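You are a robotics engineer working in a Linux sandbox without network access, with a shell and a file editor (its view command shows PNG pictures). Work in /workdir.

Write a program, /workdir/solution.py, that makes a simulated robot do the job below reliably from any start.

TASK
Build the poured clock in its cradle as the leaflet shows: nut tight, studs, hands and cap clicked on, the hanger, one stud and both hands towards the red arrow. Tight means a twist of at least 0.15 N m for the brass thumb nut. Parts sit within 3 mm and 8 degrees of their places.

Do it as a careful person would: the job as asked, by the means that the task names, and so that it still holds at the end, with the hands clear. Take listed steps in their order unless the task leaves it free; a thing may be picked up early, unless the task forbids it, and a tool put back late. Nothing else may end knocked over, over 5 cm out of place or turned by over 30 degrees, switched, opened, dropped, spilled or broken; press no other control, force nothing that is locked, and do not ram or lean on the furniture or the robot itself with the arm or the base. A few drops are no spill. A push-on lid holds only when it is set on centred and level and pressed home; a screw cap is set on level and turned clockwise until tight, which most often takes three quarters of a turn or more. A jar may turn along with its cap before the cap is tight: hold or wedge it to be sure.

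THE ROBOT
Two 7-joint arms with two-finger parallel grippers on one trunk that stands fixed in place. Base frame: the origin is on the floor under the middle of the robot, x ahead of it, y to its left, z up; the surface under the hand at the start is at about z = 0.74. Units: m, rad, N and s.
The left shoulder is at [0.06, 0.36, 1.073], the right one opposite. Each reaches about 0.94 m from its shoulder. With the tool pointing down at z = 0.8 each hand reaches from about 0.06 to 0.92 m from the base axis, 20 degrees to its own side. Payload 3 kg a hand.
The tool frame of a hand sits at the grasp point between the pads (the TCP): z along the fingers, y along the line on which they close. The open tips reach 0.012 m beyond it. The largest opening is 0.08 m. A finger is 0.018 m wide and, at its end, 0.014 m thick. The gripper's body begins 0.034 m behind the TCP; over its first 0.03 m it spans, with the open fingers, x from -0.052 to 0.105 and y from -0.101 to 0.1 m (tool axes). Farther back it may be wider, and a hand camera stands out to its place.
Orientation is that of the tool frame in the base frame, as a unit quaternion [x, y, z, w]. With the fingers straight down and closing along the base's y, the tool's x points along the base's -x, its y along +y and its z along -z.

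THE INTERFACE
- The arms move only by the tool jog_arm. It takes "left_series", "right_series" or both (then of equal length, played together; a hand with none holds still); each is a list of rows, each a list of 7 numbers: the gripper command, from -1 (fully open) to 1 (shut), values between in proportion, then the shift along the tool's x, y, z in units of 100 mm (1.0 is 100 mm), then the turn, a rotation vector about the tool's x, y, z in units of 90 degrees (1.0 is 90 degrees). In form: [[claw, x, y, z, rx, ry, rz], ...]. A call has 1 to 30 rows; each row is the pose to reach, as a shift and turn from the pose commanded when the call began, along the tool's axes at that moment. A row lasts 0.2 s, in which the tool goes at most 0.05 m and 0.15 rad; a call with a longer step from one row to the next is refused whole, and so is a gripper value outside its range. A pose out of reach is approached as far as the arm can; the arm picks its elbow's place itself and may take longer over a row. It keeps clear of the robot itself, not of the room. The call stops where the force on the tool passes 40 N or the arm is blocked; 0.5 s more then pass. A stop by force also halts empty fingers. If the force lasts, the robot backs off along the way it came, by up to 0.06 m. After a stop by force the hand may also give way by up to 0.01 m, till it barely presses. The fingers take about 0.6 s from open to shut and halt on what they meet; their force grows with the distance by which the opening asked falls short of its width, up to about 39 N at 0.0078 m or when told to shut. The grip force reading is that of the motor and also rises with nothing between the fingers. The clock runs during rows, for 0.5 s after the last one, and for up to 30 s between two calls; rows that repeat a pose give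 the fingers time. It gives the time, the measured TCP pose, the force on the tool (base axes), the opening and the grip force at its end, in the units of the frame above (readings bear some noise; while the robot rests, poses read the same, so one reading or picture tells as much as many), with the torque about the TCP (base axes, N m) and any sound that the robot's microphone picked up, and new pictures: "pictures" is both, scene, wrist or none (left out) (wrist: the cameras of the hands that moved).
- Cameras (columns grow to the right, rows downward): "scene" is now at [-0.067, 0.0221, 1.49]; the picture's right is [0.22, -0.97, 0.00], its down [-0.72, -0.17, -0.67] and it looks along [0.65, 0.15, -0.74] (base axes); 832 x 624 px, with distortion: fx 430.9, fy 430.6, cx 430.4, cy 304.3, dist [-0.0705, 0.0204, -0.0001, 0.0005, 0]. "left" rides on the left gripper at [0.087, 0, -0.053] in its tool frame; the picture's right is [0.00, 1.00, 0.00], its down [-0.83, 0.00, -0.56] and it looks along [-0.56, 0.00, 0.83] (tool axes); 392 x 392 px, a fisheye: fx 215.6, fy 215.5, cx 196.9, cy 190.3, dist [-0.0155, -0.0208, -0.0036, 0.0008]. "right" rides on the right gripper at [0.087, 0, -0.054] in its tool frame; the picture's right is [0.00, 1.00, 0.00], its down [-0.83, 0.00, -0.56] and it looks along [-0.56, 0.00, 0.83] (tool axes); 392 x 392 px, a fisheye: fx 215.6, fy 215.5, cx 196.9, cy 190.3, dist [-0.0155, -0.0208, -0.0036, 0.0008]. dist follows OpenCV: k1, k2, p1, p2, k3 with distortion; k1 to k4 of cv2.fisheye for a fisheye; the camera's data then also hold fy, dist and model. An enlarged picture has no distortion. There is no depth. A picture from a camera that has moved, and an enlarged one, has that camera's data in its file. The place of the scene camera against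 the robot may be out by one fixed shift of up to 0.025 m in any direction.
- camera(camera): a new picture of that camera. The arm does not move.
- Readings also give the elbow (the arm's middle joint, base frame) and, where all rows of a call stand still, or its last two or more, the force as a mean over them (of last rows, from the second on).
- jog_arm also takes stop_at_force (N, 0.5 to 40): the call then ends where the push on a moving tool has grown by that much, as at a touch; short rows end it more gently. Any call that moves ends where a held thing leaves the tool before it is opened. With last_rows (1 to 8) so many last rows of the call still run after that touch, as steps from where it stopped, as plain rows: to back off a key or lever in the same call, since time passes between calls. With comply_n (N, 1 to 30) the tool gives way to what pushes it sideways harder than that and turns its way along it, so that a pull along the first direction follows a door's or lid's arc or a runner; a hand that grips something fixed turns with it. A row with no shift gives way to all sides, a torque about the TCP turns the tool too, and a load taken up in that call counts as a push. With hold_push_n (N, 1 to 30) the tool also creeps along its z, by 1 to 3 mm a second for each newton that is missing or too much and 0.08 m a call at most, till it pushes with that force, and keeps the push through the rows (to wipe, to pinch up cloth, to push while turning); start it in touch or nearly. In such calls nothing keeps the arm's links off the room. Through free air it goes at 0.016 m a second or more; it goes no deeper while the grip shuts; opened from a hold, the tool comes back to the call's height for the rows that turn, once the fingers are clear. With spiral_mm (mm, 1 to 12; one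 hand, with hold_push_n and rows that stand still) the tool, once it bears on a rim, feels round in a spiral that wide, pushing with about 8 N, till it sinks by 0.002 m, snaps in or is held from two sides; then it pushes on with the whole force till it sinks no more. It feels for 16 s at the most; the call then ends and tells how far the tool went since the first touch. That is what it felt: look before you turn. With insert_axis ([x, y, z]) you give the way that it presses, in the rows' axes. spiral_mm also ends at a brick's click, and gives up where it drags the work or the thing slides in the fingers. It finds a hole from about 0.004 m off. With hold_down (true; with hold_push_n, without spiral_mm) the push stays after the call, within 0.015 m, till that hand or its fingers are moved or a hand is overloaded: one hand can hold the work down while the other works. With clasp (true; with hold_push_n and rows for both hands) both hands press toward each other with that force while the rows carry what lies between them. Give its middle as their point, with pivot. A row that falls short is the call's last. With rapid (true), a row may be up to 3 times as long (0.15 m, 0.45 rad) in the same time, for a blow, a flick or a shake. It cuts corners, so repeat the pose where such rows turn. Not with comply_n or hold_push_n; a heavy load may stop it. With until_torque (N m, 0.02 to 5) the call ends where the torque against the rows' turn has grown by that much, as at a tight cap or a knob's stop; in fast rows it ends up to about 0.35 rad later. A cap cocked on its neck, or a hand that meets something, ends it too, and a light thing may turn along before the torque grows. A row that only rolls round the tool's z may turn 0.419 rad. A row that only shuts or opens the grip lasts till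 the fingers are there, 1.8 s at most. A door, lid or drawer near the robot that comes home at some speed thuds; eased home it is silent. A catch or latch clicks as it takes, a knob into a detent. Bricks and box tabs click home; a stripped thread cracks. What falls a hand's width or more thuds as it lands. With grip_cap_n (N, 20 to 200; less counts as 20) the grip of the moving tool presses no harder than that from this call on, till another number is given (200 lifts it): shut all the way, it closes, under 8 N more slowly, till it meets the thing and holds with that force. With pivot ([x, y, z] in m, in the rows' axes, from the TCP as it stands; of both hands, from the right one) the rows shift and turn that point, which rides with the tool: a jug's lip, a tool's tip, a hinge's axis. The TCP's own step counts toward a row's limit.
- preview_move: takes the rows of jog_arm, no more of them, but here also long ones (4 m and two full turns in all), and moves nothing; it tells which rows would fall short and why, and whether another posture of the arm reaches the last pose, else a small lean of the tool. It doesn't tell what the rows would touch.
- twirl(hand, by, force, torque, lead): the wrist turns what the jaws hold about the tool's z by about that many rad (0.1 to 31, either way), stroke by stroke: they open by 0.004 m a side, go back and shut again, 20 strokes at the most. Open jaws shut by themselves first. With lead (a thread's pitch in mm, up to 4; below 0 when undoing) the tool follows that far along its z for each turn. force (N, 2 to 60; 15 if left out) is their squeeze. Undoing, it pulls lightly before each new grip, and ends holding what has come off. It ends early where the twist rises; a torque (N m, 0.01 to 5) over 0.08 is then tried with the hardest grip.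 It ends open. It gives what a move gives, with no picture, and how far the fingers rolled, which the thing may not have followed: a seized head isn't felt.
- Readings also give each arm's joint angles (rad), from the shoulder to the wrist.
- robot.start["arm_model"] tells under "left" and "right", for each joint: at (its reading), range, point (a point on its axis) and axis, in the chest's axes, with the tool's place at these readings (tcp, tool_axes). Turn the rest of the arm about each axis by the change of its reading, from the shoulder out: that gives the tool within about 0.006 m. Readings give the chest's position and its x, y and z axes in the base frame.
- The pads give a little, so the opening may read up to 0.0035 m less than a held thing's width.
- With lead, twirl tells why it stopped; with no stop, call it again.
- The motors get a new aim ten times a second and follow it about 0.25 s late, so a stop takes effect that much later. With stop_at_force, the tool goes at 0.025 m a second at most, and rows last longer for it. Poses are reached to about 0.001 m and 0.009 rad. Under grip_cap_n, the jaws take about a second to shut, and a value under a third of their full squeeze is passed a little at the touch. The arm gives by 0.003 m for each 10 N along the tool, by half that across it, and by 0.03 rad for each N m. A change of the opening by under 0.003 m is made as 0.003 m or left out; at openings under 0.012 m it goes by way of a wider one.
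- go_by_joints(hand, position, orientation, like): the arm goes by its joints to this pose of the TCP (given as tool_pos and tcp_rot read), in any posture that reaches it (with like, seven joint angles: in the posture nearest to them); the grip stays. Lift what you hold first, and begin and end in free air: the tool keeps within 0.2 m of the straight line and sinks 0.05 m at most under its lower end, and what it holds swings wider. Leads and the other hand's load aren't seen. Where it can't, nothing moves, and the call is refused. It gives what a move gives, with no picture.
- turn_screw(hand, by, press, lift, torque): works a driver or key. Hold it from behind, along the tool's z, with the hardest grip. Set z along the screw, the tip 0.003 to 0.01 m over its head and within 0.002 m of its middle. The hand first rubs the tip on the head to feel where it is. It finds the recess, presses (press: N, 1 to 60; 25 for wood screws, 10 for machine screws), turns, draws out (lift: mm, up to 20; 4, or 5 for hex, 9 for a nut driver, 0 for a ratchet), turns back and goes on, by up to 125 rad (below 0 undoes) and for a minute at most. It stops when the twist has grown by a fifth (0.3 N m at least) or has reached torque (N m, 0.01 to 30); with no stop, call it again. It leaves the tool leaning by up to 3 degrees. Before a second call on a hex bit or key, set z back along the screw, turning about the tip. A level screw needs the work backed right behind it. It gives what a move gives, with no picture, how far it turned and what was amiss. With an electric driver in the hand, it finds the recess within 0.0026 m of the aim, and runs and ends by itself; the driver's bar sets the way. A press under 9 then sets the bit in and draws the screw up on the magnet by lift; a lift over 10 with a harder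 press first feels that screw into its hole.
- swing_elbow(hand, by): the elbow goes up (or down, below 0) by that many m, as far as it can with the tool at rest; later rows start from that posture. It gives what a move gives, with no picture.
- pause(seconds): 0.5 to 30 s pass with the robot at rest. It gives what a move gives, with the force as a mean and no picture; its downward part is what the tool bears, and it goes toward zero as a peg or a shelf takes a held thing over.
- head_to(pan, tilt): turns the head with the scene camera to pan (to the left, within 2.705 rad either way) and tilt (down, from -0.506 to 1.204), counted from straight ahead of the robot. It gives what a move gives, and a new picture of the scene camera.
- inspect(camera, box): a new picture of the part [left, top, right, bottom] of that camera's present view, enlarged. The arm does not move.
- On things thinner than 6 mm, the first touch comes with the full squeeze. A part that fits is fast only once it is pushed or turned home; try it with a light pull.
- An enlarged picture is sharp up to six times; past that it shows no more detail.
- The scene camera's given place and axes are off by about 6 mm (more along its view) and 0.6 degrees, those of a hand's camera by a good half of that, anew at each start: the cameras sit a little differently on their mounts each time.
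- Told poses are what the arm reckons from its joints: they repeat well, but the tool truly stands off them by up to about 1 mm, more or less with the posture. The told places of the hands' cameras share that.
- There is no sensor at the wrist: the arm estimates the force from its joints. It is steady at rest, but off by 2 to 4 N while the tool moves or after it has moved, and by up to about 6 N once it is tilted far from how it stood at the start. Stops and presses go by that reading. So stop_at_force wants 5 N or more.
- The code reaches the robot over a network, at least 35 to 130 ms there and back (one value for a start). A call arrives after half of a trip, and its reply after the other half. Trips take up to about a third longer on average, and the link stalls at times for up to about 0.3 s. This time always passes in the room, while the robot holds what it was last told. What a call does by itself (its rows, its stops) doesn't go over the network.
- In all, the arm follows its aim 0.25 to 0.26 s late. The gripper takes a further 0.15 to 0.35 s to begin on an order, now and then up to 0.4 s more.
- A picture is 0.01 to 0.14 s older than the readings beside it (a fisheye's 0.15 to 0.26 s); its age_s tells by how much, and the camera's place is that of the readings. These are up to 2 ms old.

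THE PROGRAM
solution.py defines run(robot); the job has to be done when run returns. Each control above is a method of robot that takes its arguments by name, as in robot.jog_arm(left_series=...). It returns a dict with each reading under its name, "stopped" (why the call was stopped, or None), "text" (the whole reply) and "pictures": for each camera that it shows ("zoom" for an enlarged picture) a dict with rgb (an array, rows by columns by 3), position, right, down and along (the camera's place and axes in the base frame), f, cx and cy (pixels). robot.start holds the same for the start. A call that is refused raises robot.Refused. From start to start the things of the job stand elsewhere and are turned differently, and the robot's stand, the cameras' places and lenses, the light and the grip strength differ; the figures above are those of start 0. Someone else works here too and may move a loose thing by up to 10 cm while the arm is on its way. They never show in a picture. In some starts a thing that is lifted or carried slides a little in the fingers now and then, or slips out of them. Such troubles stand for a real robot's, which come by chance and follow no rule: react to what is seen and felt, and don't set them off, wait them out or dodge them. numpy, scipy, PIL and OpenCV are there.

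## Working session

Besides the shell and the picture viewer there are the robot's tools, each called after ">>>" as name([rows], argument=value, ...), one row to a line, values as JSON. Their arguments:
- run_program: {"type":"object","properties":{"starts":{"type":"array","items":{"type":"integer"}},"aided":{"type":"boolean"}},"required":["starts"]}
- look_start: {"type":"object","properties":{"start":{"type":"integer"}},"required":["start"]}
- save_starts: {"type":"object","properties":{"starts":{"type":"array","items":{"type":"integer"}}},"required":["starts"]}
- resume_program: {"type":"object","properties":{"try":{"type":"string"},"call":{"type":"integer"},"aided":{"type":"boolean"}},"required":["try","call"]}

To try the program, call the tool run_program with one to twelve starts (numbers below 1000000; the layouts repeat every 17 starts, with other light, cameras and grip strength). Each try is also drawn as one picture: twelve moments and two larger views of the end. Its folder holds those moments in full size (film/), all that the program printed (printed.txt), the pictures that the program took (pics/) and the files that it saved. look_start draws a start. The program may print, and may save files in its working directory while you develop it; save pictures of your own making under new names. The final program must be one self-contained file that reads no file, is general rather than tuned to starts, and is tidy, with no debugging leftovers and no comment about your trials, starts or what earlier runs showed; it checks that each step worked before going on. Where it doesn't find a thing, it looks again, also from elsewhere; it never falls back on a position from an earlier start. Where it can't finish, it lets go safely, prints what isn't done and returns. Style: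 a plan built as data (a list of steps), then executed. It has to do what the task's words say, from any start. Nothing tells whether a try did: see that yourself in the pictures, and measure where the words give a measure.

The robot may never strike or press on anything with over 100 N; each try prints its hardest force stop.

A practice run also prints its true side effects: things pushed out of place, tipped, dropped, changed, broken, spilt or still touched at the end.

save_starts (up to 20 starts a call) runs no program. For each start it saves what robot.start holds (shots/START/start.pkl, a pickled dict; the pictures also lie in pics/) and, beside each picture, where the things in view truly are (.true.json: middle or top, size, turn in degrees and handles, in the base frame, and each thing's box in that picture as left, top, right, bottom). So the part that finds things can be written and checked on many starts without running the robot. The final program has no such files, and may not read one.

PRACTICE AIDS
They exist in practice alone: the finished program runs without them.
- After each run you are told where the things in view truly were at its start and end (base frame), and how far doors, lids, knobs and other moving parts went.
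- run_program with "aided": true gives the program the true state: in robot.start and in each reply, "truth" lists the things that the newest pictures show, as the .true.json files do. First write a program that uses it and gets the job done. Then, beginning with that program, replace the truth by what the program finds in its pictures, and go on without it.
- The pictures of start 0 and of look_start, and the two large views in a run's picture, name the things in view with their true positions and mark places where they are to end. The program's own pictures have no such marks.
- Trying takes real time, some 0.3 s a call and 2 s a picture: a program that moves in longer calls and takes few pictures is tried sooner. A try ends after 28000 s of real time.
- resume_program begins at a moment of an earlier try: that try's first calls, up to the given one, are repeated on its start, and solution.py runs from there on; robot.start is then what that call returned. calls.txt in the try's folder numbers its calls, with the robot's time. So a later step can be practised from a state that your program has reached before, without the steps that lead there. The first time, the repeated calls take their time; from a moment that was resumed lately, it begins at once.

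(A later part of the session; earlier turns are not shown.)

```bash
cd /workdir; cat src/c_parts.py src/d_arm.py
```

```text
# ---------------------------------------------------------------- the parts

# A part's frame has its origin in the middle of the underside (for a stud: of its head), z along the shaft
# and x towards the hanger, the arrow or the tip. The cradle's origin is on the table, under the nest.

def pointer(cue, length):
    sections = [*np.linspace((4, 4.7), (length - 8, 3.5), 12), (length, 0)]
    return [(cue, np.vstack([block([x], [-half, half], [0.8, 3]) for x, half in sections])), (cue, drum(8.2, 0, 4))]


def facing_sides():
    """The edges of both finger pads, fully open, as their own camera sees them (tool frame)."""
    edges = MM * np.array([[(9.3, 41.5, 9.35), (9.3, 46.5, 9.35)], [(9.7, 48.75, 8.3), (9.7, 48.9, -4.2)],
                           [(8.5, 48, -5.7), (-6.5, 47.85, -5.7)], [(-7.6, 46, -5.63), (-7.6, 42, -5.63)]])
    return [("dark", (edge * [1, side, 1])[::side]) for edge in edges for side in (1, -1)]


def placed(shape, pose):
    return [(cue, pose(solid)) for cue, solid in shape]


def points_of(shape):
    return np.vstack([solid for _, solid in shape])


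PADS = facing_sides()
CASE = np.vstack([block([-27.7, 27.7], [-26.5, 26.5], [1, 14.6]), block([-26.5, 26.5], [-27.7, 27.7], [1, 14.6]),
                  block([-26.5, 26.5], [-26.5, 26.5], [0, 15.7])])
HANGER = block([28, 46], [-8, 8], [0, 2])
SHAFT = [("brass", drum(4.6, 16, 30)), (None, drum(2.5, 31, 38)), ("brass", drum(1.5, 38, 47))]
BASE = [("brass", block([-101.2, 131.2], [-101.2, 101.2], [0, 18])),
        ("red", np.vstack([block([99.5], [-12.5, 12.5], [18]), block([128], [0], [18])]))]
POSTS = [("dark", drum(6.7, 21, 45.6, at=corner)) for corner in product((-50, 50), repeat=2)]
NEST = [block([-33, 33], [-33, 33], [30])] + [block([17 * x, 33 * x], [17 * y, 33 * y], [37])
                                              for x, y in product((-1, 1), repeat=2)]
STUD = [("shiny brass", np.vstack([drum(2.45, 0, -4), drum(1.5, -5.4)])),
        ("shiny brass", np.vstack([drum(6.42, 0, 8), drum(5.7, 8.7)]))]
NUT = [("shiny brass", drum(11.2, 0, 9.1)), ("dark", drum(4.3, 9.1))]
CAP = [("red", np.vstack([drum(6.46, 0.1, 8.1), drum(5.8, 8.75)]))]
PERCH = [block([-5.5, 5.5], [-5.5, 5.5], [0]), block([0, 62], [-2, 2], [0.8])]  # the stand under each clock hand
HOLE_CIRCLE = 71.3


def tipped(tilt, ways=(0,), yaws=(0,)):
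    """Turns by a tilt towards each of the ways, of a thing with each of the yaws (all in degrees)."""
    return [Pose(rot=turn(z=way * DEG) @ turn(y=tilt * DEG) @ turn(z=yaw * DEG)) for way, yaw in product(ways, yaws)]


def tumbled(length):
    """How a dropped clock hand may lie: propped up or on edge, and with its ends mistaken from afar."""
    lies = [Pose(rot=turn(y=pitch * DEG) @ turn(x=roll * DEG))
            for pitch, roll in ((0, 0), (-20, 0), (20, 0), (38, 0), (0, 35), (0, -35), (6, 65), (6, -65), (6, 90))]
    return [([end @ lie for end in (Pose(), flat(((length - 16) * MM, 0, 0), np.pi)) for lie in lies], (10, 6, 6))]


# The ways in which a thing may rest: turns about its middle, and by how many degrees it may differ from them.
UPRIGHT = [(tipped(0), (0.5, 0.5, 0.1))]
LYING, ON_PIN_AND_RIM = ([(tipped(tilt, range(0, 360, 30)), (0.5, 0.5, 10))] for tilt in (90, 48))
LEANING = [(tipped(26, range(0, 360, 60)), (6, 6, 0.1))]
SQUARE = [(tipped(0, range(0, 90, 15)), 6)]
PROPPED = [(tipped(26, range(0, 360, 45), range(0, 90, 30)), 9)]
POINTING = [(tipped(0), (2, 2, 5)), (tipped(20), 5)]


class Part:
    """A kind of thing. The fingers take it by a body of this width and height, keeping off its lowest part.

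    It stands a foot above the ground, and can be taken alike from so many sides (0: it is round).
    It is looked for in its odd rests only if none of the usual ones fits well.
    """

    def __init__(self, shape, rests, width, height, foot=0.0, sides=0, keep_off=-np.inf, middle=None, odd_rests=()):
        self.shape, self.rests, self.odd_rests, self.sides = shape, rests, odd_rests, sides
        self.rolls = any(pose.tilt > 80 * DEG for poses, _ in rests for pose in poses)
        self.width, self.height, self.foot, self.keep_off = MM * np.array([width, height, foot, keep_off])
        self.middle = MM * np.array(middle or (0, 0, height / 2))
        self.size = norm(points_of(shape), axis=1).max()


PARTS = {
    "cradle": Part(BASE + POSTS, [(tipped(0), (0.1, 0.1, 3))], 200, 18, sides=1, middle=(109, 0, 18)),
    "movement": Part([("dark", CASE)] + SHAFT, SQUARE, 56, 16, sides=4, keep_off=3.5, odd_rests=PROPPED),
    "face": Part([("blue", drum(85, 0, 6, count=90))], [(tipped(0), (1.5, 1.5, 0.1))], 170, 6),
    "nut": Part(NUT, UPRIGHT + LEANING, 22.5, 9, keep_off=2, odd_rests=LYING),
    "stud": Part(STUD, UPRIGHT + LYING + ON_PIN_AND_RIM, 13, 8.7, foot=5.4),
    "yellow hand": Part(pointer("yellow", 44), POINTING, 16, 4, foot=8, sides=2, keep_off=-1, odd_rests=tumbled(44)),
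    "white hand": Part(pointer("white", 62.3), POINTING, 16, 4, foot=8, sides=2, keep_off=-1, odd_rests=tumbled(62)),
    "cap": Part(CAP, UPRIGHT + LYING, 13, 8.75),
}


def identify(kind, views, rough, doubt):
    """The pose of a thing whose middle is within about this doubt (mm) of where the rough pose has it."""
    part = PARTS[kind]
    middle = Pose(rough(part.middle), rough.rot) if kind != "cradle" else rough @ Pose(part.middle)

    def fitted(rests):
        return likeliest(views, part.shape, [guess(middle @ pose @ Pose(-part.middle), (doubt, doubt, 4), turns)
                                             for poses, turns in rests for pose in poses])

    found = fitted(part.rests)
    if found.support < 0.75 and part.odd_rests:
        found = max(found, fitted(part.odd_rests), key=lambda estimate: estimate.support)
    if kind == "movement":
        quarters = [found.pose @ flat((0, 0, 0), yaw) for yaw in np.arange(4) * 90 * DEG]
        return found._replace(pose=max(quarters, key=lambda pose: hanger_clarity(views, pose)))
    if part.rolls and found.pose.tilt < 20 * DEG and top_roughness(views, found.pose) > 0.05:
        flipped = found.pose @ Pose(2 * part.middle, turn(x=np.pi))
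        return likeliest(views, part.shape, [guess(flipped, 1.5, 0.5)])
    return found


def hanger_clarity(views, pose):
    """How clearly edges show where the hanger of a movement in this pose would have them."""
    clarity = []
    for view in views:
        outline = view.outline([("dark", HANGER), (None, CASE * [1.08, 1.08, 1])], pose, 3)
        pixels = view.project(outline.points)[:, None] + np.arange(-3, 4)[:, None] * outline.normals[:, None]
        clarity.extend(np.minimum(np.ptp(np.nan_to_num(view.contrast(outline, pixels, 1)), axis=1), 0.1))
    return np.sum(clarity) / (len(clarity) + 20)


def top_roughness(views, pose):
    """How uneven the top of a stud or cap looks. It is plain unless the pin or the hole is up."""
    points = np.vstack([drum(radius, 9, count=24) for radius in (1, 2, 3, 4)])
    plane = np.c_[points[:, :2], np.ones(len(points))]
    shades = [np.nan_to_num(np.log(view.sample(pose(points)[None])[0].sum(1))) for view in views]
    return min((shade - plane @ np.linalg.lstsq(plane, shade, rcond=None)[0]).std() for shade in shades)


def hole_bearing(views, face):
    """The bearing of one of the four stud holes of the face."""
    rings = np.array([face(drum(HOLE_CIRCLE + offset, 6, count=720)) for offset in (-0.8, 0, 0.8)])
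    dark = np.concatenate([CUES["hole"](*view.sample(rings).transpose(2, 0, 1)).mean(0).reshape(4, -1) for view in views])
    profile = np.nanmean(dark, axis=0)
    return face.yaw + np.argmax(sum(np.roll(profile, step) for step in range(-3, 4))) * 0.5 * DEG

# ---------------------------------------------------------------- the arms

TIP = 12.3 * MM  # how far the fingers reach beyond the TCP
WIDEST = 0.08
FULL_STRETCH = 0.715  # from the shoulder to the wrist
BODY = np.vstack([block(range(-32, 33, 16), range(-102, 103, 17), [-39]), block([-32, 32], [-102, 102], [-65, -90]),
                  block([-54], range(-45, 46, 15), [-46, -90]), block([50, 67, 84, 101], range(-36, 37, 18), [-50]),
                  block([101], [-36, 0, 36], [-90]), drum(75, -140, -200, -260, count=10)])  # points on a hand


def finger_points(width, opening):
    """Points all over the fingers on their way between two openings (tool frame)."""
    return np.vstack([block(np.linspace(-9, 9, 5), side * np.linspace(width / 2 / MM, opening / 2 / MM + thick, 6), [z])
                      for side in (-1, 1) for z, thick in ((TIP / MM, 14), (3, 15), (-6, 17), (-20, 25))])


def finger_solids(opening):
    """What the fingers hide from their camera (tool frame)."""
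    return [block([-x, x], side * (opening / 2 / MM + np.array(ys)), zs) for side in (-1, 1)
            for x, ys, zs in ((10.5, [0.5, 13], [-7, 10.5]), (13, [3, 28], [-45, -4]))]


class Chain:
    """The joints of one arm, to tell which poses it reaches."""

    def __init__(self, model, chest):
        self.rest = np.array(model["at"])
        self.low, self.high = np.array(model["range"]).T
        self.axes = np.array(model["axis"]) @ chest.rot.T
        self.points = chest(model["point"])
        self.tool = chest @ Pose(model["tcp"], np.array(model["tool_axes"]).T)

    def forward(self, joints):
        moved, points, axes = Pose(), [], []
        for point, axis, angle in zip(self.points, self.axes, joints - self.rest):
            points.append(moved(point))
            axes.append(moved.rot @ axis)
            rot = turn(*axis * angle)
            moved = moved @ Pose(point - rot @ point, rot)
        tool = moved @ self.tool
        return tool, np.hstack([np.cross(axes, tool.at - points), axes]).T

    def solve(self, pose, joints, rounds):
        """Joint angles for a pose, starting from the given ones, and by how much they miss it."""
        for _ in range(rounds):
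            tool, jacobian = self.forward(joints)
            error = np.r_[pose.at - tool.at, rotvec(pose.rot @ tool.rot.T)]
            inverse = jacobian.T @ np.linalg.inv(jacobian @ jacobian.T + 1e-4 * np.eye(6))
            ease = np.maximum(0, self.low + 0.3 - joints) - np.maximum(0, joints - self.high + 0.3)
            step = inverse @ error + 0.3 * (ease - inverse @ jacobian @ ease)
            joints = np.clip(joints + step * min(1, 0.4 / (abs(step).max() + 1e-9)), self.low, self.high)
        return joints, norm(error[:3]) + 0.1 * norm(error[3:])


class Arm:
    """One arm with its gripper. It keeps track of the commanded pose, from which rows are counted."""

    def __init__(self, rig, side):
        self.rig, self.side = rig, side
        start = rig.robot.start
        self.chain = Chain(start["arm_model"][side], Pose(start["chest position"], np.array(start["chest axes"]).T))
        self.shoulder = self.chain.points[0]
        rest = self.chain.tool
        self.middle_twist = (bearing(-rest.rot[:, 0]) - bearing(rest.at - self.shoulder) + self.chain.axes[6, 2]
                             * ((self.chain.low[6] + self.chain.high[6]) / 2 - self.chain.rest[6]))
        outward = np.sign(self.shoulder[1])
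        self.parking = Pose([0.34, outward * 0.5, TABLE + 0.27], attitude(outward * 15 * DEG))
        self.home = self.posture(self.parking)[0]
        self.optics = start["pictures"][side]
        self.lens = self.pose.inverse @ View(self.optics).camera
        self.opening, self.load, self.hold = self.reading("grip_width"), None, None
        self.take_measured()

    def reading(self, name):
        return self.rig.readings[f"{self.side}_{name}"]

    @property
    def pose(self):
        return Pose(self.reading("tool_pos"), Rotation.from_quat(self.reading("tcp_rot")).as_matrix())

    @property
    def force(self):
        return np.array(self.reading("ft_force"))

    @property
    def is_parked(self):
        return norm(self.aim.at - self.parking.at) < 0.02

    def grips(self, kind):
        """Tells whether the fingers stand as they do with such a part between them."""
        part = PARTS[kind]
        return abs(self.reading("grip_width") + MM - (part.height if kind == "face" else part.width)) < 2.5 * MM

    def take_measured(self):
        self.aim, self.doubt, self.samples = self.pose, np.inf, 0

    def polar(self, pose):
        """A pose as distance, azimuth, height, twist and swing about this shoulder."""
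        offset = pose.at - self.shoulder
        rot = turn(z=-bearing(offset)) @ pose.rot @ DOWN
        swing = np.cross(UP, rot[:, 2])
        swing *= np.arctan2(norm(swing), rot[2, 2]) / max(norm(swing), 1e-9)
        twist = self.middle_twist + wrap(bearing(turn(*-swing) @ rot[:, 0]) - self.middle_twist)
        return np.array([norm(offset[:2]), bearing(offset), offset[2], twist, *swing[:2]])

    def arc(self, start, end, count, pull_in=0.0):
        """Poses from one to the other that stay within the range of the wrist."""
        first, last = self.polar(start), self.polar(end)
        poses = []
        for share in np.linspace(0, 1, count + 1)[1:]:
            distance, azimuth, height, twist, *swing = first + (last - first) * share
            place = self.shoulder + (distance - pull_in * np.sin(np.pi * share)) * level(azimuth) + height * UP
            poses.append(Pose(place, turn(z=azimuth) @ turn(*swing) @ attitude(twist)))
        return poses

    def stretch(self, pose):
        x, y, z = pose.inverse(self.shoulder)
        return np.hypot(np.hypot(x, y) - 0.088, z + 0.207)

    def strain(self, pose):
        """How awkward a pose is for this arm: near 0 when easy, infinite when out of reach."""
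        stretch, twist = self.stretch(pose), abs(self.polar(pose)[3] - self.middle_twist)
        if stretch > FULL_STRETCH or twist > 158 * DEG:
            return np.inf
        return (max(0, stretch - 0.68) / 0.025) ** 2 + (max(0, twist - 110 * DEG) / (45 * DEG)) ** 2

    def posture(self, pose):
        """The joint angles with which the arm gets to a pose from its first one, and by how much they miss it."""
        joints = self.chain.rest
        for between in self.arc(self.chain.tool, pose, 5):
            joints, _ = self.chain.solve(between, joints, 3)
        return self.chain.solve(pose, joints, 12)

    def reaches(self, pose):
        if np.isinf(self.strain(pose)):
            return False
        joints, miss = self.posture(pose)
        return miss < 2 * MM and min((joints - self.chain.low).min(), (self.chain.high - joints).min()) > 0.12

    def follow(self, poses, openings=None, touching=False, **options):
        """Goes through the poses, a row for each, and returns the last reply."""
        rows = list(zip(poses, openings or [self.opening] * len(poses)))
        travelled = norm(poses[-1].at - self.aim.at)
        while rows:
            count = 15 if len(rows) > 15 and norm(np.ptp([self.polar(pose)[3] for pose, _ in rows[:30]])) > 2.5 else 30
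            batch, rows = rows[:count], rows[count:]
            series = []
            for pose, opening in batch:
                step = self.aim.inverse @ pose
                series.append([float(np.clip(1 - 2 * opening / WIDEST, -1, 1)), *(10 * step.at).tolist(),
                               *(rotvec(step.rot) / (90 * DEG)).tolist()])
            reply = self.rig.call("jog_arm", **{f"{self.side}_series": series}, **options)
            self.aim, self.opening = batch[-1]
            if reply["stopped"]:
                self.take_measured()
                if self.load and "left the tool" in reply["stopped"]:
                    kind, self.load = self.load, None
                    raise Trouble(f"the {kind} has slipped out of the fingers")
                if not touching:
                    raise Trouble(f"the {self.side} arm was stopped: {reply['stopped']}")
                return reply
        if not touching:
            self.settle(travelled)
        return reply

    def settle(self, travelled):
        """In free air the measured pose scatters about the commanded one, so it corrects the account."""
        measured = self.pose
        miss, twist = measured.at - self.aim.at, rotvec(measured.rot @ self.aim.rot.T)
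        if np.isfinite(self.doubt) and (norm(miss) > 6 * MM or norm(twist) > 2 * DEG):
            self.take_measured()
            raise Trouble(f"the {self.side} arm fell short")
        self.samples = min(self.samples + 1, 6)
        self.doubt = min(self.doubt, 1.0) + (0.003 * travelled) ** 2
        gain = self.doubt / (self.doubt + (0.45 * MM) ** 2)
        self.doubt *= 1 - gain
        self.aim = Pose(self.aim.at + gain * miss, turn(*twist / self.samples) @ self.aim.rot)

    def line(self, start, end, step):
        swing = rotvec(end.rot @ start.rot.T)
        count = int(max(norm(end.at - start.at) / step, norm(swing) / min(0.12, 5 * step))) + 1
        return [Pose(start.at + (end.at - start.at) * share, turn(*swing * share) @ start.rot)
                for share in np.linspace(0, 1, count + 1)[1:]]

    def move(self, pose, opening=None, step=0.03, rest=1, **options):
        """Goes straight to a pose and stays there for some rows."""
        self.opening = self.opening if opening is None else opening
        return self.follow(self.line(self.aim, pose, step) + [pose] * rest, **options)

    def grip(self, opening, **options):
        self.move(self.aim, opening, rest=0, **options)

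    def clear(self, pose, terrain):
        """Tells whether the hand and its load stay well above everything in this pose."""
        return terrain.clearance(pose(np.vstack([BODY, finger_points(0, WIDEST), *self.carried()])), 20) > 12 * MM

    def drawn_in(self, pose):
        """The pose, or one nearer to the shoulder if it is too far."""
        while self.stretch(pose) > FULL_STRETCH:
            pose += -2 * MM * level(bearing(pose.at - self.shoulder))
        return pose

    def travel(self, pose, terrain, opening=None):
        """Goes up, over and down to a pose, as low as the things on the way allow."""
        for pull_in, height in product((0, 0.08), TABLE + np.array([0.07, 0.1, 0.13, 0.17, 0.22, 0.28])):
            start, end = (self.drawn_in(stop + max(0, height - stop.at[2]) * UP) for stop in (self.aim, pose))
            distance, azimuth, rise, twist, *swing = abs(self.polar(end) - self.polar(start))
            count = max((np.hypot(distance + np.pi * pull_in, rise) + 0.9 * azimuth) / 0.04,
                        (azimuth + twist + norm(swing)) / 0.13)
            way = self.arc(start, end, int(count) + 1, pull_in)
            if all(self.clear(between, terrain) for between in [start] + way):
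                break
        if opening is not None and abs(opening - self.opening) > MM:
            self.move(start, rest=0)
            self.opening = opening
        self.follow(self.line(self.aim, start, 0.03) + way + self.line(end, pose, 0.03) + [pose] * 3)

    def park(self, terrain, opening=None):
        """Goes out of the way. The elbow stays where steep leans have taken it, so it is set back there."""
        self.travel(self.parking, terrain, opening)
        if abs(self.reading("joint angles") - self.home).max() > 0.4:
            with suppress(Trouble):
                self.rig.call("go_by_joints", hand=self.side, position=self.parking.at.tolist(), like=self.home.tolist(),
                              orientation=Rotation.from_matrix(self.parking.rot).as_quat().tolist())
            self.take_measured()

    def lower(self, pose, slow=8 * MM, force=5):
        """Goes down to a pose, feeling its way at the end, and returns how far above it the tool stopped."""
        if self.aim.at[2] > pose.at[2] + slow + MM:
            self.move(pose + slow * UP, step=0.01, rest=0)
        self.move(pose, step=1.5 * MM, touching=True, stop_at_force=force)
        return self.pose.at[2] - pose.at[2]

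    def rise(self, height, way=UP):
        self.move(Pose([*self.aim.at[:2], self.pose.at[2]], self.aim.rot) + height * way, step=8 * MM, rest=0)

    def look(self, points, margin):
        """An enlarged view of these points and the margin (mm) round them, with the fingers ruled out."""
        view = self.rig.zoom(self.side, self.optics, (self.pose @ self.lens).inverse(padded(points, margin)))
        view.camera = self.pose @ self.lens
        view.blank([self.pose(solid) for solid in finger_solids(self.reading("grip_width"))])
        return view

    def carried(self):
        return [self.hold(solid) for _, solid in PARTS[self.load].shape] if self.load else []

    def calibrate(self):
        """Finds how the camera really sits on the open gripper, from the finger pads in its picture."""
        view = self.rig.zoom(self.side, self.optics, self.lens.inverse(padded(points_of(PADS), 10)))
        view.camera = self.lens
        pads = observe(view, PADS, guess(Pose(), 4, (0.35, 0.01, 0.35)), blur=0.01)
        if pads.support > 0.6:
            self.lens = pads.pose.inverse @ self.lens


class Rig:
    """The robot with its newest readings."""

    def __init__(self, robot):
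        self.robot, self.readings, self.snapped = robot, robot.start, False
        self.arms = [Arm(self, "left"), Arm(self, "right")]

    def call(self, control, **arguments):
        try:
            reply = getattr(self.robot, control)(**arguments)
        except self.robot.Refused as refusal:
            raise Trouble(f"{control} was refused: {refusal}") from refusal
        if "left_tool_pos" in reply:
            self.readings = reply
        self.snapped |= "snap" in str(reply.get("heard"))
        return reply

    def zoom(self, camera, optics, points):
        """An enlarged view that takes in these points, given in the camera's own frame."""
        matrix = np.array([[optics["f"], 0, optics["cx"]], [0, optics["fy"], optics["cy"]], [0, 0, 1]])
        project = cv2.fisheye.projectPoints if optics["model"] == "fisheye" else cv2.projectPoints
        ahead = np.maximum(points, [-np.inf, -np.inf, 0.02])[None]
        pixels = project(ahead, np.zeros(3), np.zeros(3), matrix, np.array(optics["dist"]))[0].reshape(-1, 2)
        size = np.array(optics["rgb"].shape[1::-1])
        half = size * np.clip((np.ptp(pixels, axis=0) / size).max(), 1 / 6, 0.9) / 2
        middle = np.clip((pixels.min(0) + pixels.max(0)) / 2, half, size - half)
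        box = np.rint([*middle - half, *middle + half]).astype(int).tolist()
        return View(self.call("inspect", camera=camera, box=box)["pictures"]["zoom"])
```

```bash
cd /workdir; cat src/e_survey.py src/f_plan.py
```

```text
# ---------------------------------------------------------------- the bench from afar

BOARD = TABLE + 9 * MM
BENCH = np.dstack([*np.mgrid[310:1050, -660:700] * MM, np.full((740, 1360), BOARD)])  # a map with cells of 1 mm


def cells(points):
    """The rows and columns of the map for these points."""
    index = np.clip(np.rint((points[..., :2] - BENCH[0, 0, :2]) / MM), 0, np.array(BENCH.shape[:2]) - 1).astype(int)
    return index[..., 0], index[..., 1]


def opened(mask, size):
    return cv2.morphologyEx(mask.astype(np.uint8), cv2.MORPH_OPEN, np.ones((size, size), np.uint8)) > 0


def closed(mask, size):
    return ~opened(~mask, size)


def grown(values, size):
    return cv2.dilate(values * np.float32(1), np.ones((size, size), np.uint8)).astype(values.dtype)


def hulls(mask, least):
    """The convex hulls of those patches of a mask that cover at least this many cells."""
    contours, _ = cv2.findContours(mask.astype(np.uint8), cv2.RETR_EXTERNAL, cv2.CHAIN_APPROX_SIMPLE)
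    filled = np.zeros(mask.shape, np.uint8)
    for contour in contours:
        if cv2.contourArea(contour) >= least:
            cv2.fillConvexPoly(filled, cv2.convexHull(contour), 1)
    return filled > 0


def spots(mask, radius):
    """The middles of the patches of a mask that are about this large or larger, the fullest first."""
    smooth = cv2.blur(cv2.blur(mask.astype(np.float32), (radius * 3 // 2 | 1,) * 2), (radius * 3 // 2 | 1,) * 2)
    tops = (smooth > 0.55) & (smooth >= grown(smooth, 3 * radius | 1) - 0.02)
    middles = np.rint(cv2.connectedComponentsWithStats(tops.astype(np.uint8))[3][1:]).astype(int)
    return [BENCH[row, column] for column, row in sorted(middles, key=lambda middle: -smooth[middle[1], middle[0]])]


def share(mask, points):
    return mask[cells(points)].mean()


class Terrain:
    """The height of whatever stands on each cell of the bench."""

    def __init__(self, heights, solids=()):
        self.heights, self.widened = heights.astype(np.float32), {}
        for solid in solids:
            outline = cv2.convexHull(np.int32(cells(solid)[::-1]).T)
            patch = cv2.fillConvexPoly(np.zeros_like(self.heights), outline, float(solid[:, 2].max()))
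            self.heights = np.maximum(self.heights, patch)

    def clearance(self, points, margin):
        """How far the points stay above everything that is within the margin (mm) of them."""
        if margin not in self.widened:
            self.widened[margin] = grown(self.heights, 2 * margin + 1)
        return (points[..., 2] - self.widened[margin][cells(points)]).min(-1)


class Survey:
    """Where things lie, roughly, from views that one camera took from one place."""

    def __init__(self, views):
        self.eye = views[0].camera.at
        rgb = np.fmax.reduce([view.sample(BENCH) for view in views])
        warmth = rgb[..., 0] / rgb[..., 2]
        tint = np.nanpercentile(warmth[::4, ::4], 25)
        grey = abs(warmth / tint - 1) < 0.05
        glaring = rgb.min(2) > 232
        rgb /= np.median(rgb[grey][::16], axis=0)  # the table's own colour becomes 1
        white = glaring | (rgb.min(2) > 1.15) & (abs(warmth / tint - 1.17) < 0.12)
        leaflet = np.maximum.accumulate(hulls(closed(white, 7) & (BENCH[..., 0] > 0.7), 6000), axis=0)
        self.bench = hulls(opened(grey, 15), 20000) & ~leaflet
        r, g, b = cv2.split(np.where(self.bench[..., None], rgb, 1))
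        red, gold = g < 0.45 * r, closed((b < 0.5 * g) & (r > 0.85 * g), 5)
        yellow = gold & (g > 0.85) & (b < 0.36 * g)
        brown = opened((b < 0.55 * r) & ~gold & ~red, 7)
        base, black = hulls(brown, 12000), hulls(opened(np.maximum(r, b) < 0.42, 15), 1500)
        self.blue = hulls(closed(b > 1.2 * r, 5), 12000)
        boards = hulls(opened((b < 0.78 * r) & ~gold & ~red & ~base, 15), 6000)
        self.tops = np.where(hulls(closed(brown | self.blue, 9), 12000), 18, 9 * boards) * MM  # what bears a thing
        on_face = self.blue & ~grown(red, 5) & opened((b < 1.1 * r) | (b < 0.7 * g), 3)
        brass = closed(gold | on_face | (b < 0.65 * g) & (r > 0.85 * g) & (self.tops == 0), 7) & (self.blue | ~black)
        self.ground = TABLE + np.maximum(9 * MM * self.standing(boards, -9 * MM), 1.6 * MM * leaflet.cumsum(0))
        self.ground[self.standing(brown & boards, 10 * MM)] = BOARD + 10 * MM
        self.things = {kind: [] for kind in PARTS}
        for spot in spots(self.blue, 75):
            self.add("face", spot, TABLE + 42 * MM)
        for spot in spots(black & ~self.blue, 28):
            self.add("movement", spot)
        for spot in spots(closed(red, 5), 5):
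            if self.blue[cells(spot)] or not any(self.add_cradle(board, spot) for board in spots(base, 90)):
                self.add("cap", spot)
        for spot in spots(brass, 6):
            if share(yellow, drum(4, 0) + spot) < 0.5:
                large = share(brass, block(range(-12, 13), range(-12, 13), [0]) + spot) > 0.5
                self.add("nut" if large else "stud", spot)
        self.add_pointers("white hand", white | on_face & (b > 1.1))
        self.add_pointers("yellow hand", brass & grown(yellow, 7))
        if not self.things["yellow hand"]:
            self.add_pointers("yellow hand", brass & grown(yellow, 81))

    def lifted(self, spot, height):
        """Where a thing is that shows at this spot of the map, if it is at this height."""
        return self.eye + (spot - self.eye) * (self.eye[2] - height) / (self.eye[2] - BOARD)

    def standing(self, mask, rise):
        """The footprint of slabs that show as this mask and reach this far up or down from the map."""
        return mask & mask[cells(self.eye + (BENCH - self.eye) / (1 - rise / (self.eye[2] - BOARD)))]

    def add(self, kind, spot, height=None, yaw=0.0, over=None):
        """Notes a thing whose middle shows at a spot. It is borne by what shows there, or at another spot.

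        What shows just beyond the face may be on its rim or behind it, and is noted in both places.
        """
        part, heights = PARTS[kind], [height]
        if height is None:
            above, over = part.foot + part.middle[2], spot if over is None else over
            behind, under = cells(over), cells(self.lifted(over, BOARD + above))
            heights = [] if self.blue[behind] else [above + TABLE + self.tops[under]]
            heights += [above + TABLE + 52 * MM] if self.blue[behind] or self.blue[under] else []
        self.things[kind] += [flat(self.lifted(spot, height), yaw) @ Pose(-part.middle) for height in heights]

    def add_cradle(self, board, red):
        """Tells whether a red spot is the arrow on the cradle's board, and notes the cradle if so."""
        offset = (self.lifted(red, TABLE + 18 * MM) - self.lifted(board, TABLE + 9 * MM))[:2]
        is_arrow = abs(norm(offset) - 94 * MM) < 14 * MM
        if is_arrow:
            self.add("cradle", red, TABLE + 18 * MM, bearing(offset))
        return is_arrow

    def add_pointers(self, kind, mask):
        """Notes the long, thin patches of a mask as clock hands. They are thickest at the hub."""
        _, labels, sizes, _ = cv2.connectedComponentsWithStats(closed(mask, 5).astype(np.uint8))
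        outside = grown(np.pad(~self.bench, 1, constant_values=True), 5)[1:-1, 1:-1]
        for label in set(np.flatnonzero((sizes[:, 4] > 80) & (sizes[:, 4] < 1400))) - set(labels[outside]):
            points = BENCH[labels == label]
            axis = main_axis(points)
            along = (points - points.mean(0)) @ axis
            if 30 * MM < np.ptp(along) < 90 * MM and len(points) * MM ** 2 < 0.4 * np.ptp(along) ** 2:
                self.add(kind, points.mean(0) + (along.min() + 8 * MM) * axis, yaw=bearing(axis), over=points.mean(0))


class Head:
    """The head camera. Things that a hand has measured teach it where it really is."""

    DOUBT = np.r_[[16 * MM] * 3, [0.6 * DEG] * 3]
    HALVES = [block([270, 1000], sides, [TABLE / MM]) for sides in ((-20, 690), (-640, 70))]

    def __init__(self, rig):
        self.rig, self.lessons = rig, {}
        self.optics = rig.call("head_to", pan=0.0, tilt=0.8)["pictures"]["scene"]
        self.told = self.camera = View(self.optics).camera

    def look(self, points):
        view = self.rig.zoom("scene", self.optics, self.camera.inverse(points))
        view.camera = self.camera
        return view

    def refresh(self):
        self.views = [self.look(half) for half in self.HALVES]
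        self.survey = Survey(self.views)

    def learn(self, kind, seen, true):
        middle, spread = PARTS[kind].middle, 4 * MM if kind == "movement" else 1.5 * MM
        ray = self.camera.inverse(seen(middle))
        self.lessons[kind] = ray / norm(ray) / spread, true(middle)

        def misses(change):
            camera = nudged(self.told, change * self.DOUBT)
            return np.concatenate([change, *(np.cross(ray, camera.inverse(at)) for ray, at in self.lessons.values())])

        self.camera = nudged(self.told, least_squares(misses, np.zeros(6), loss="soft_l1", f_scale=2).x * self.DOUBT)
        for view in self.views:
            view.camera = self.camera
        self.survey = Survey(self.views)


# ---------------------------------------------------------------- choosing arm and grasp

GAP = 10 * MM  # by how much the fingers open wider than a part
TIP_LEANS = np.array([0, 10, -10, 20, -20]) * DEG
Route = namedtuple("Route", "cost arm hold pick place")  # hold: the part in the tool's frame; then two tool poses


def spun(pose, count=24):
    return [pose @ flat((0, 0, 0), yaw) for yaw in np.arange(count) * 2 * np.pi / count]


def alike(part, pose):
    """The poses in which a part is the same as in this one."""
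    return [pose] if part.sides else spun(pose)


def tips_on(frame, lean, across=0.0):
    """A leaning tool whose fingertips touch the origin of a frame, this far across from their middle."""
    rot = frame.rot @ attitude(0, lean)
    return Pose(frame.at - rot @ [8 * MM * np.sign(lean), across, TIP], rot)


def holds(part, rot):
    """The places between the pads for a part that is turned like this, each with its cost."""
    line = np.linspace(-0.5, 0.5, 29)[:, None] * part.height * rot[:, 2]
    for middle in block(range(-8, 9, 2), [0], np.arange(4, 14, 0.7)):
        x, _, z = (middle + line).T
        inside = np.min([9 * MM - abs(x), z + 6 * MM, TIP - z], axis=0)
        hold = Pose(middle - rot @ part.middle, rot)
        lowest = hold.inverse(block([-9, 9], [0], [TIP / MM]))[:, 2].min()
        if np.mean(inside > 0) * part.height > 2.5 * MM and lowest >= part.keep_off:
            yield 4 * (1 - np.clip(inside / (2 * MM), 0, 1).mean()) ** 2 + (middle[0] / (11 * MM)) ** 2, hold


def posture_cost(arm, tool):
    """Low for a tool that points down, within easy reach, with its camera towards the robot."""
    tilt, roll = np.arccos(np.clip(-tool.rot[2, 2], -1, 1)), abs(tool.rot[2, 1])
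    if tilt > 73 * DEG or roll > 0.6:
        return np.inf
    twist = wrap(bearing(tool.rot[:, 1]) - 90 * DEG - bearing(tool.at - arm.shoulder))
    return arm.strain(tool) + (tilt / (32 * DEG)) ** 2 + (roll / 0.35) ** 2 + (twist / np.pi) ** 2


def crowding_costs(terrain, tools, fingers):
    """For each tool pose: 0 with plenty of room round the fingers, infinite if the hand would touch something."""
    tips, body = (np.array([tool(points) for tool in tools]) for points in (fingers, BODY))
    room = {margin: terrain.clearance(tips, margin) / MM for margin in (0, 2, 5, 9)}
    costs = 4 * (room[2] < 0.5) + (room[5] < 0.5) + 0.3 * (room[9] < 0.5) + 0.3 * np.clip(2 - room[2], 0, 1.5)
    return np.where((room[0] < 0.5) | (terrain.clearance(body, 10) < 0), np.inf, costs)


def first_reached(arm, costs, tools):
    """The cheapest of these tool poses that the arm really reaches, with its cost."""
    for index in np.argsort(costs):
        if np.isfinite(costs[index]) and arm.reaches(tools[index]):
            return costs[index], tools[index]
    return np.inf, None


def best_pose(arms, terrain, tools, fingers):
    """The arm and the one of these tool poses that suit best. The pose is None if no arm gets to any."""
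    crowding = crowding_costs(terrain, tools, fingers)
    choices = [(*first_reached(arm, crowding + [posture_cost(arm, tool) for tool in tools], tools), arm) for arm in arms]
    _, tool, arm = min(choices, key=lambda choice: choice[0])
    return arm, tool


def pinches(body):
    """Tool poses that pinch a small body anywhere from above, each with its cost and the width that it spans."""
    for frame in spun(Pose(body.mean(0))):
        x, y, z = frame.inverse(body).T
        for offset in np.arange(x.min() + 2 * MM, x.max() - MM, 2 * MM):
            core, near, wide = (abs(x - offset) < reach * MM for reach in (5, 9, 11))
            width, taper = np.ptp(y[near]), np.ptp(y[wide]) - np.ptp(y[core])
            bottom = max(z.min(), z[core].min() - 2 * MM)
            for lean, lift in product(TIP_LEANS, (0, 2 * MM, 5.5 * MM)):
                rise, rot = lift + 9 * MM * abs(np.sin(lean)), frame.rot @ attitude(0, lean)
                missed = rise / (z[core].max() - bottom)
                if missed < 0.55 and width < WIDEST - GAP:
                    tips = frame([offset, y[near].min() + width / 2, bottom + rise + 0.7 * MM])
                    cost = (offset / 0.02) ** 2 + (width / 0.04) ** 2 + taper / (2 * MM) + 4 * missed
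                    yield cost, Pose(tips - TIP * rot[:, 2], rot), width


def plan_pinch(arms, terrain, body, jitter):
    """An arm, a tool pose and an opening to take a thing anyhow. The jitter varies the choice between tries."""
    options = []
    for cost, tool, width in pinches(body):
        opening = width + 0.8 * GAP
        cost += crowding_costs(terrain, [tool], finger_points(width, opening))[0] + jitter * np.random.random()
        options += [(cost + posture_cost(arm, tool), arm, tool, opening) for arm in arms if np.isfinite(cost)]
    for _, arm, tool, opening in sorted(options, key=lambda option: option[0]):
        if arm.reaches(tool):
            return arm, tool, opening
    raise Trouble("there is no room for the fingers")


def plan_route(arms, terrain, part, starts, goals, leans):
    """The best way to take a part from one of the starts to one of the goals in one go, or None."""
    fingers, options = finger_points(part.width, part.width + GAP), []
    for arm, lean, side in product(arms, leans, spun(Pose(), part.sides or 1)):
        rot = attitude(0, lean).T @ side.rot
        grasp = Pose(TIP * UP, rot).inverse
        ends = [[(cost, pose) for pose in poses if np.isfinite(cost := posture_cost(arm, pose @ grasp))]
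                for poses in (starts, goals)]
        if all(ends):
            least = sum(min(cost for cost, _ in end) for end in ends)
            options += [(least + cost, cost, arm, hold, ends) for cost, hold in holds(part, rot)]
    best = Route(np.inf, None, None, None, None)
    for least, hold_cost, arm, hold, ends in sorted(options, key=lambda option: option[0]):
        if least >= best.cost:
            break
        tools = [[pose @ hold.inverse for _, pose in end] for end in ends]
        costs = [crowding_costs(terrain, poses, fingers) + [cost for cost, _ in end] for poses, end in zip(tools, ends)]
        if hold_cost + costs[0].min() + costs[1].min() < best.cost:
            (pick_cost, pick), (place_cost, place) = (first_reached(arm, *end) for end in zip(costs, tools))
            route = Route(hold_cost + pick_cost + place_cost, arm, hold, pick, place)
            best = min(best, route, key=lambda route: route.cost)
    return best if best.arm else None
```

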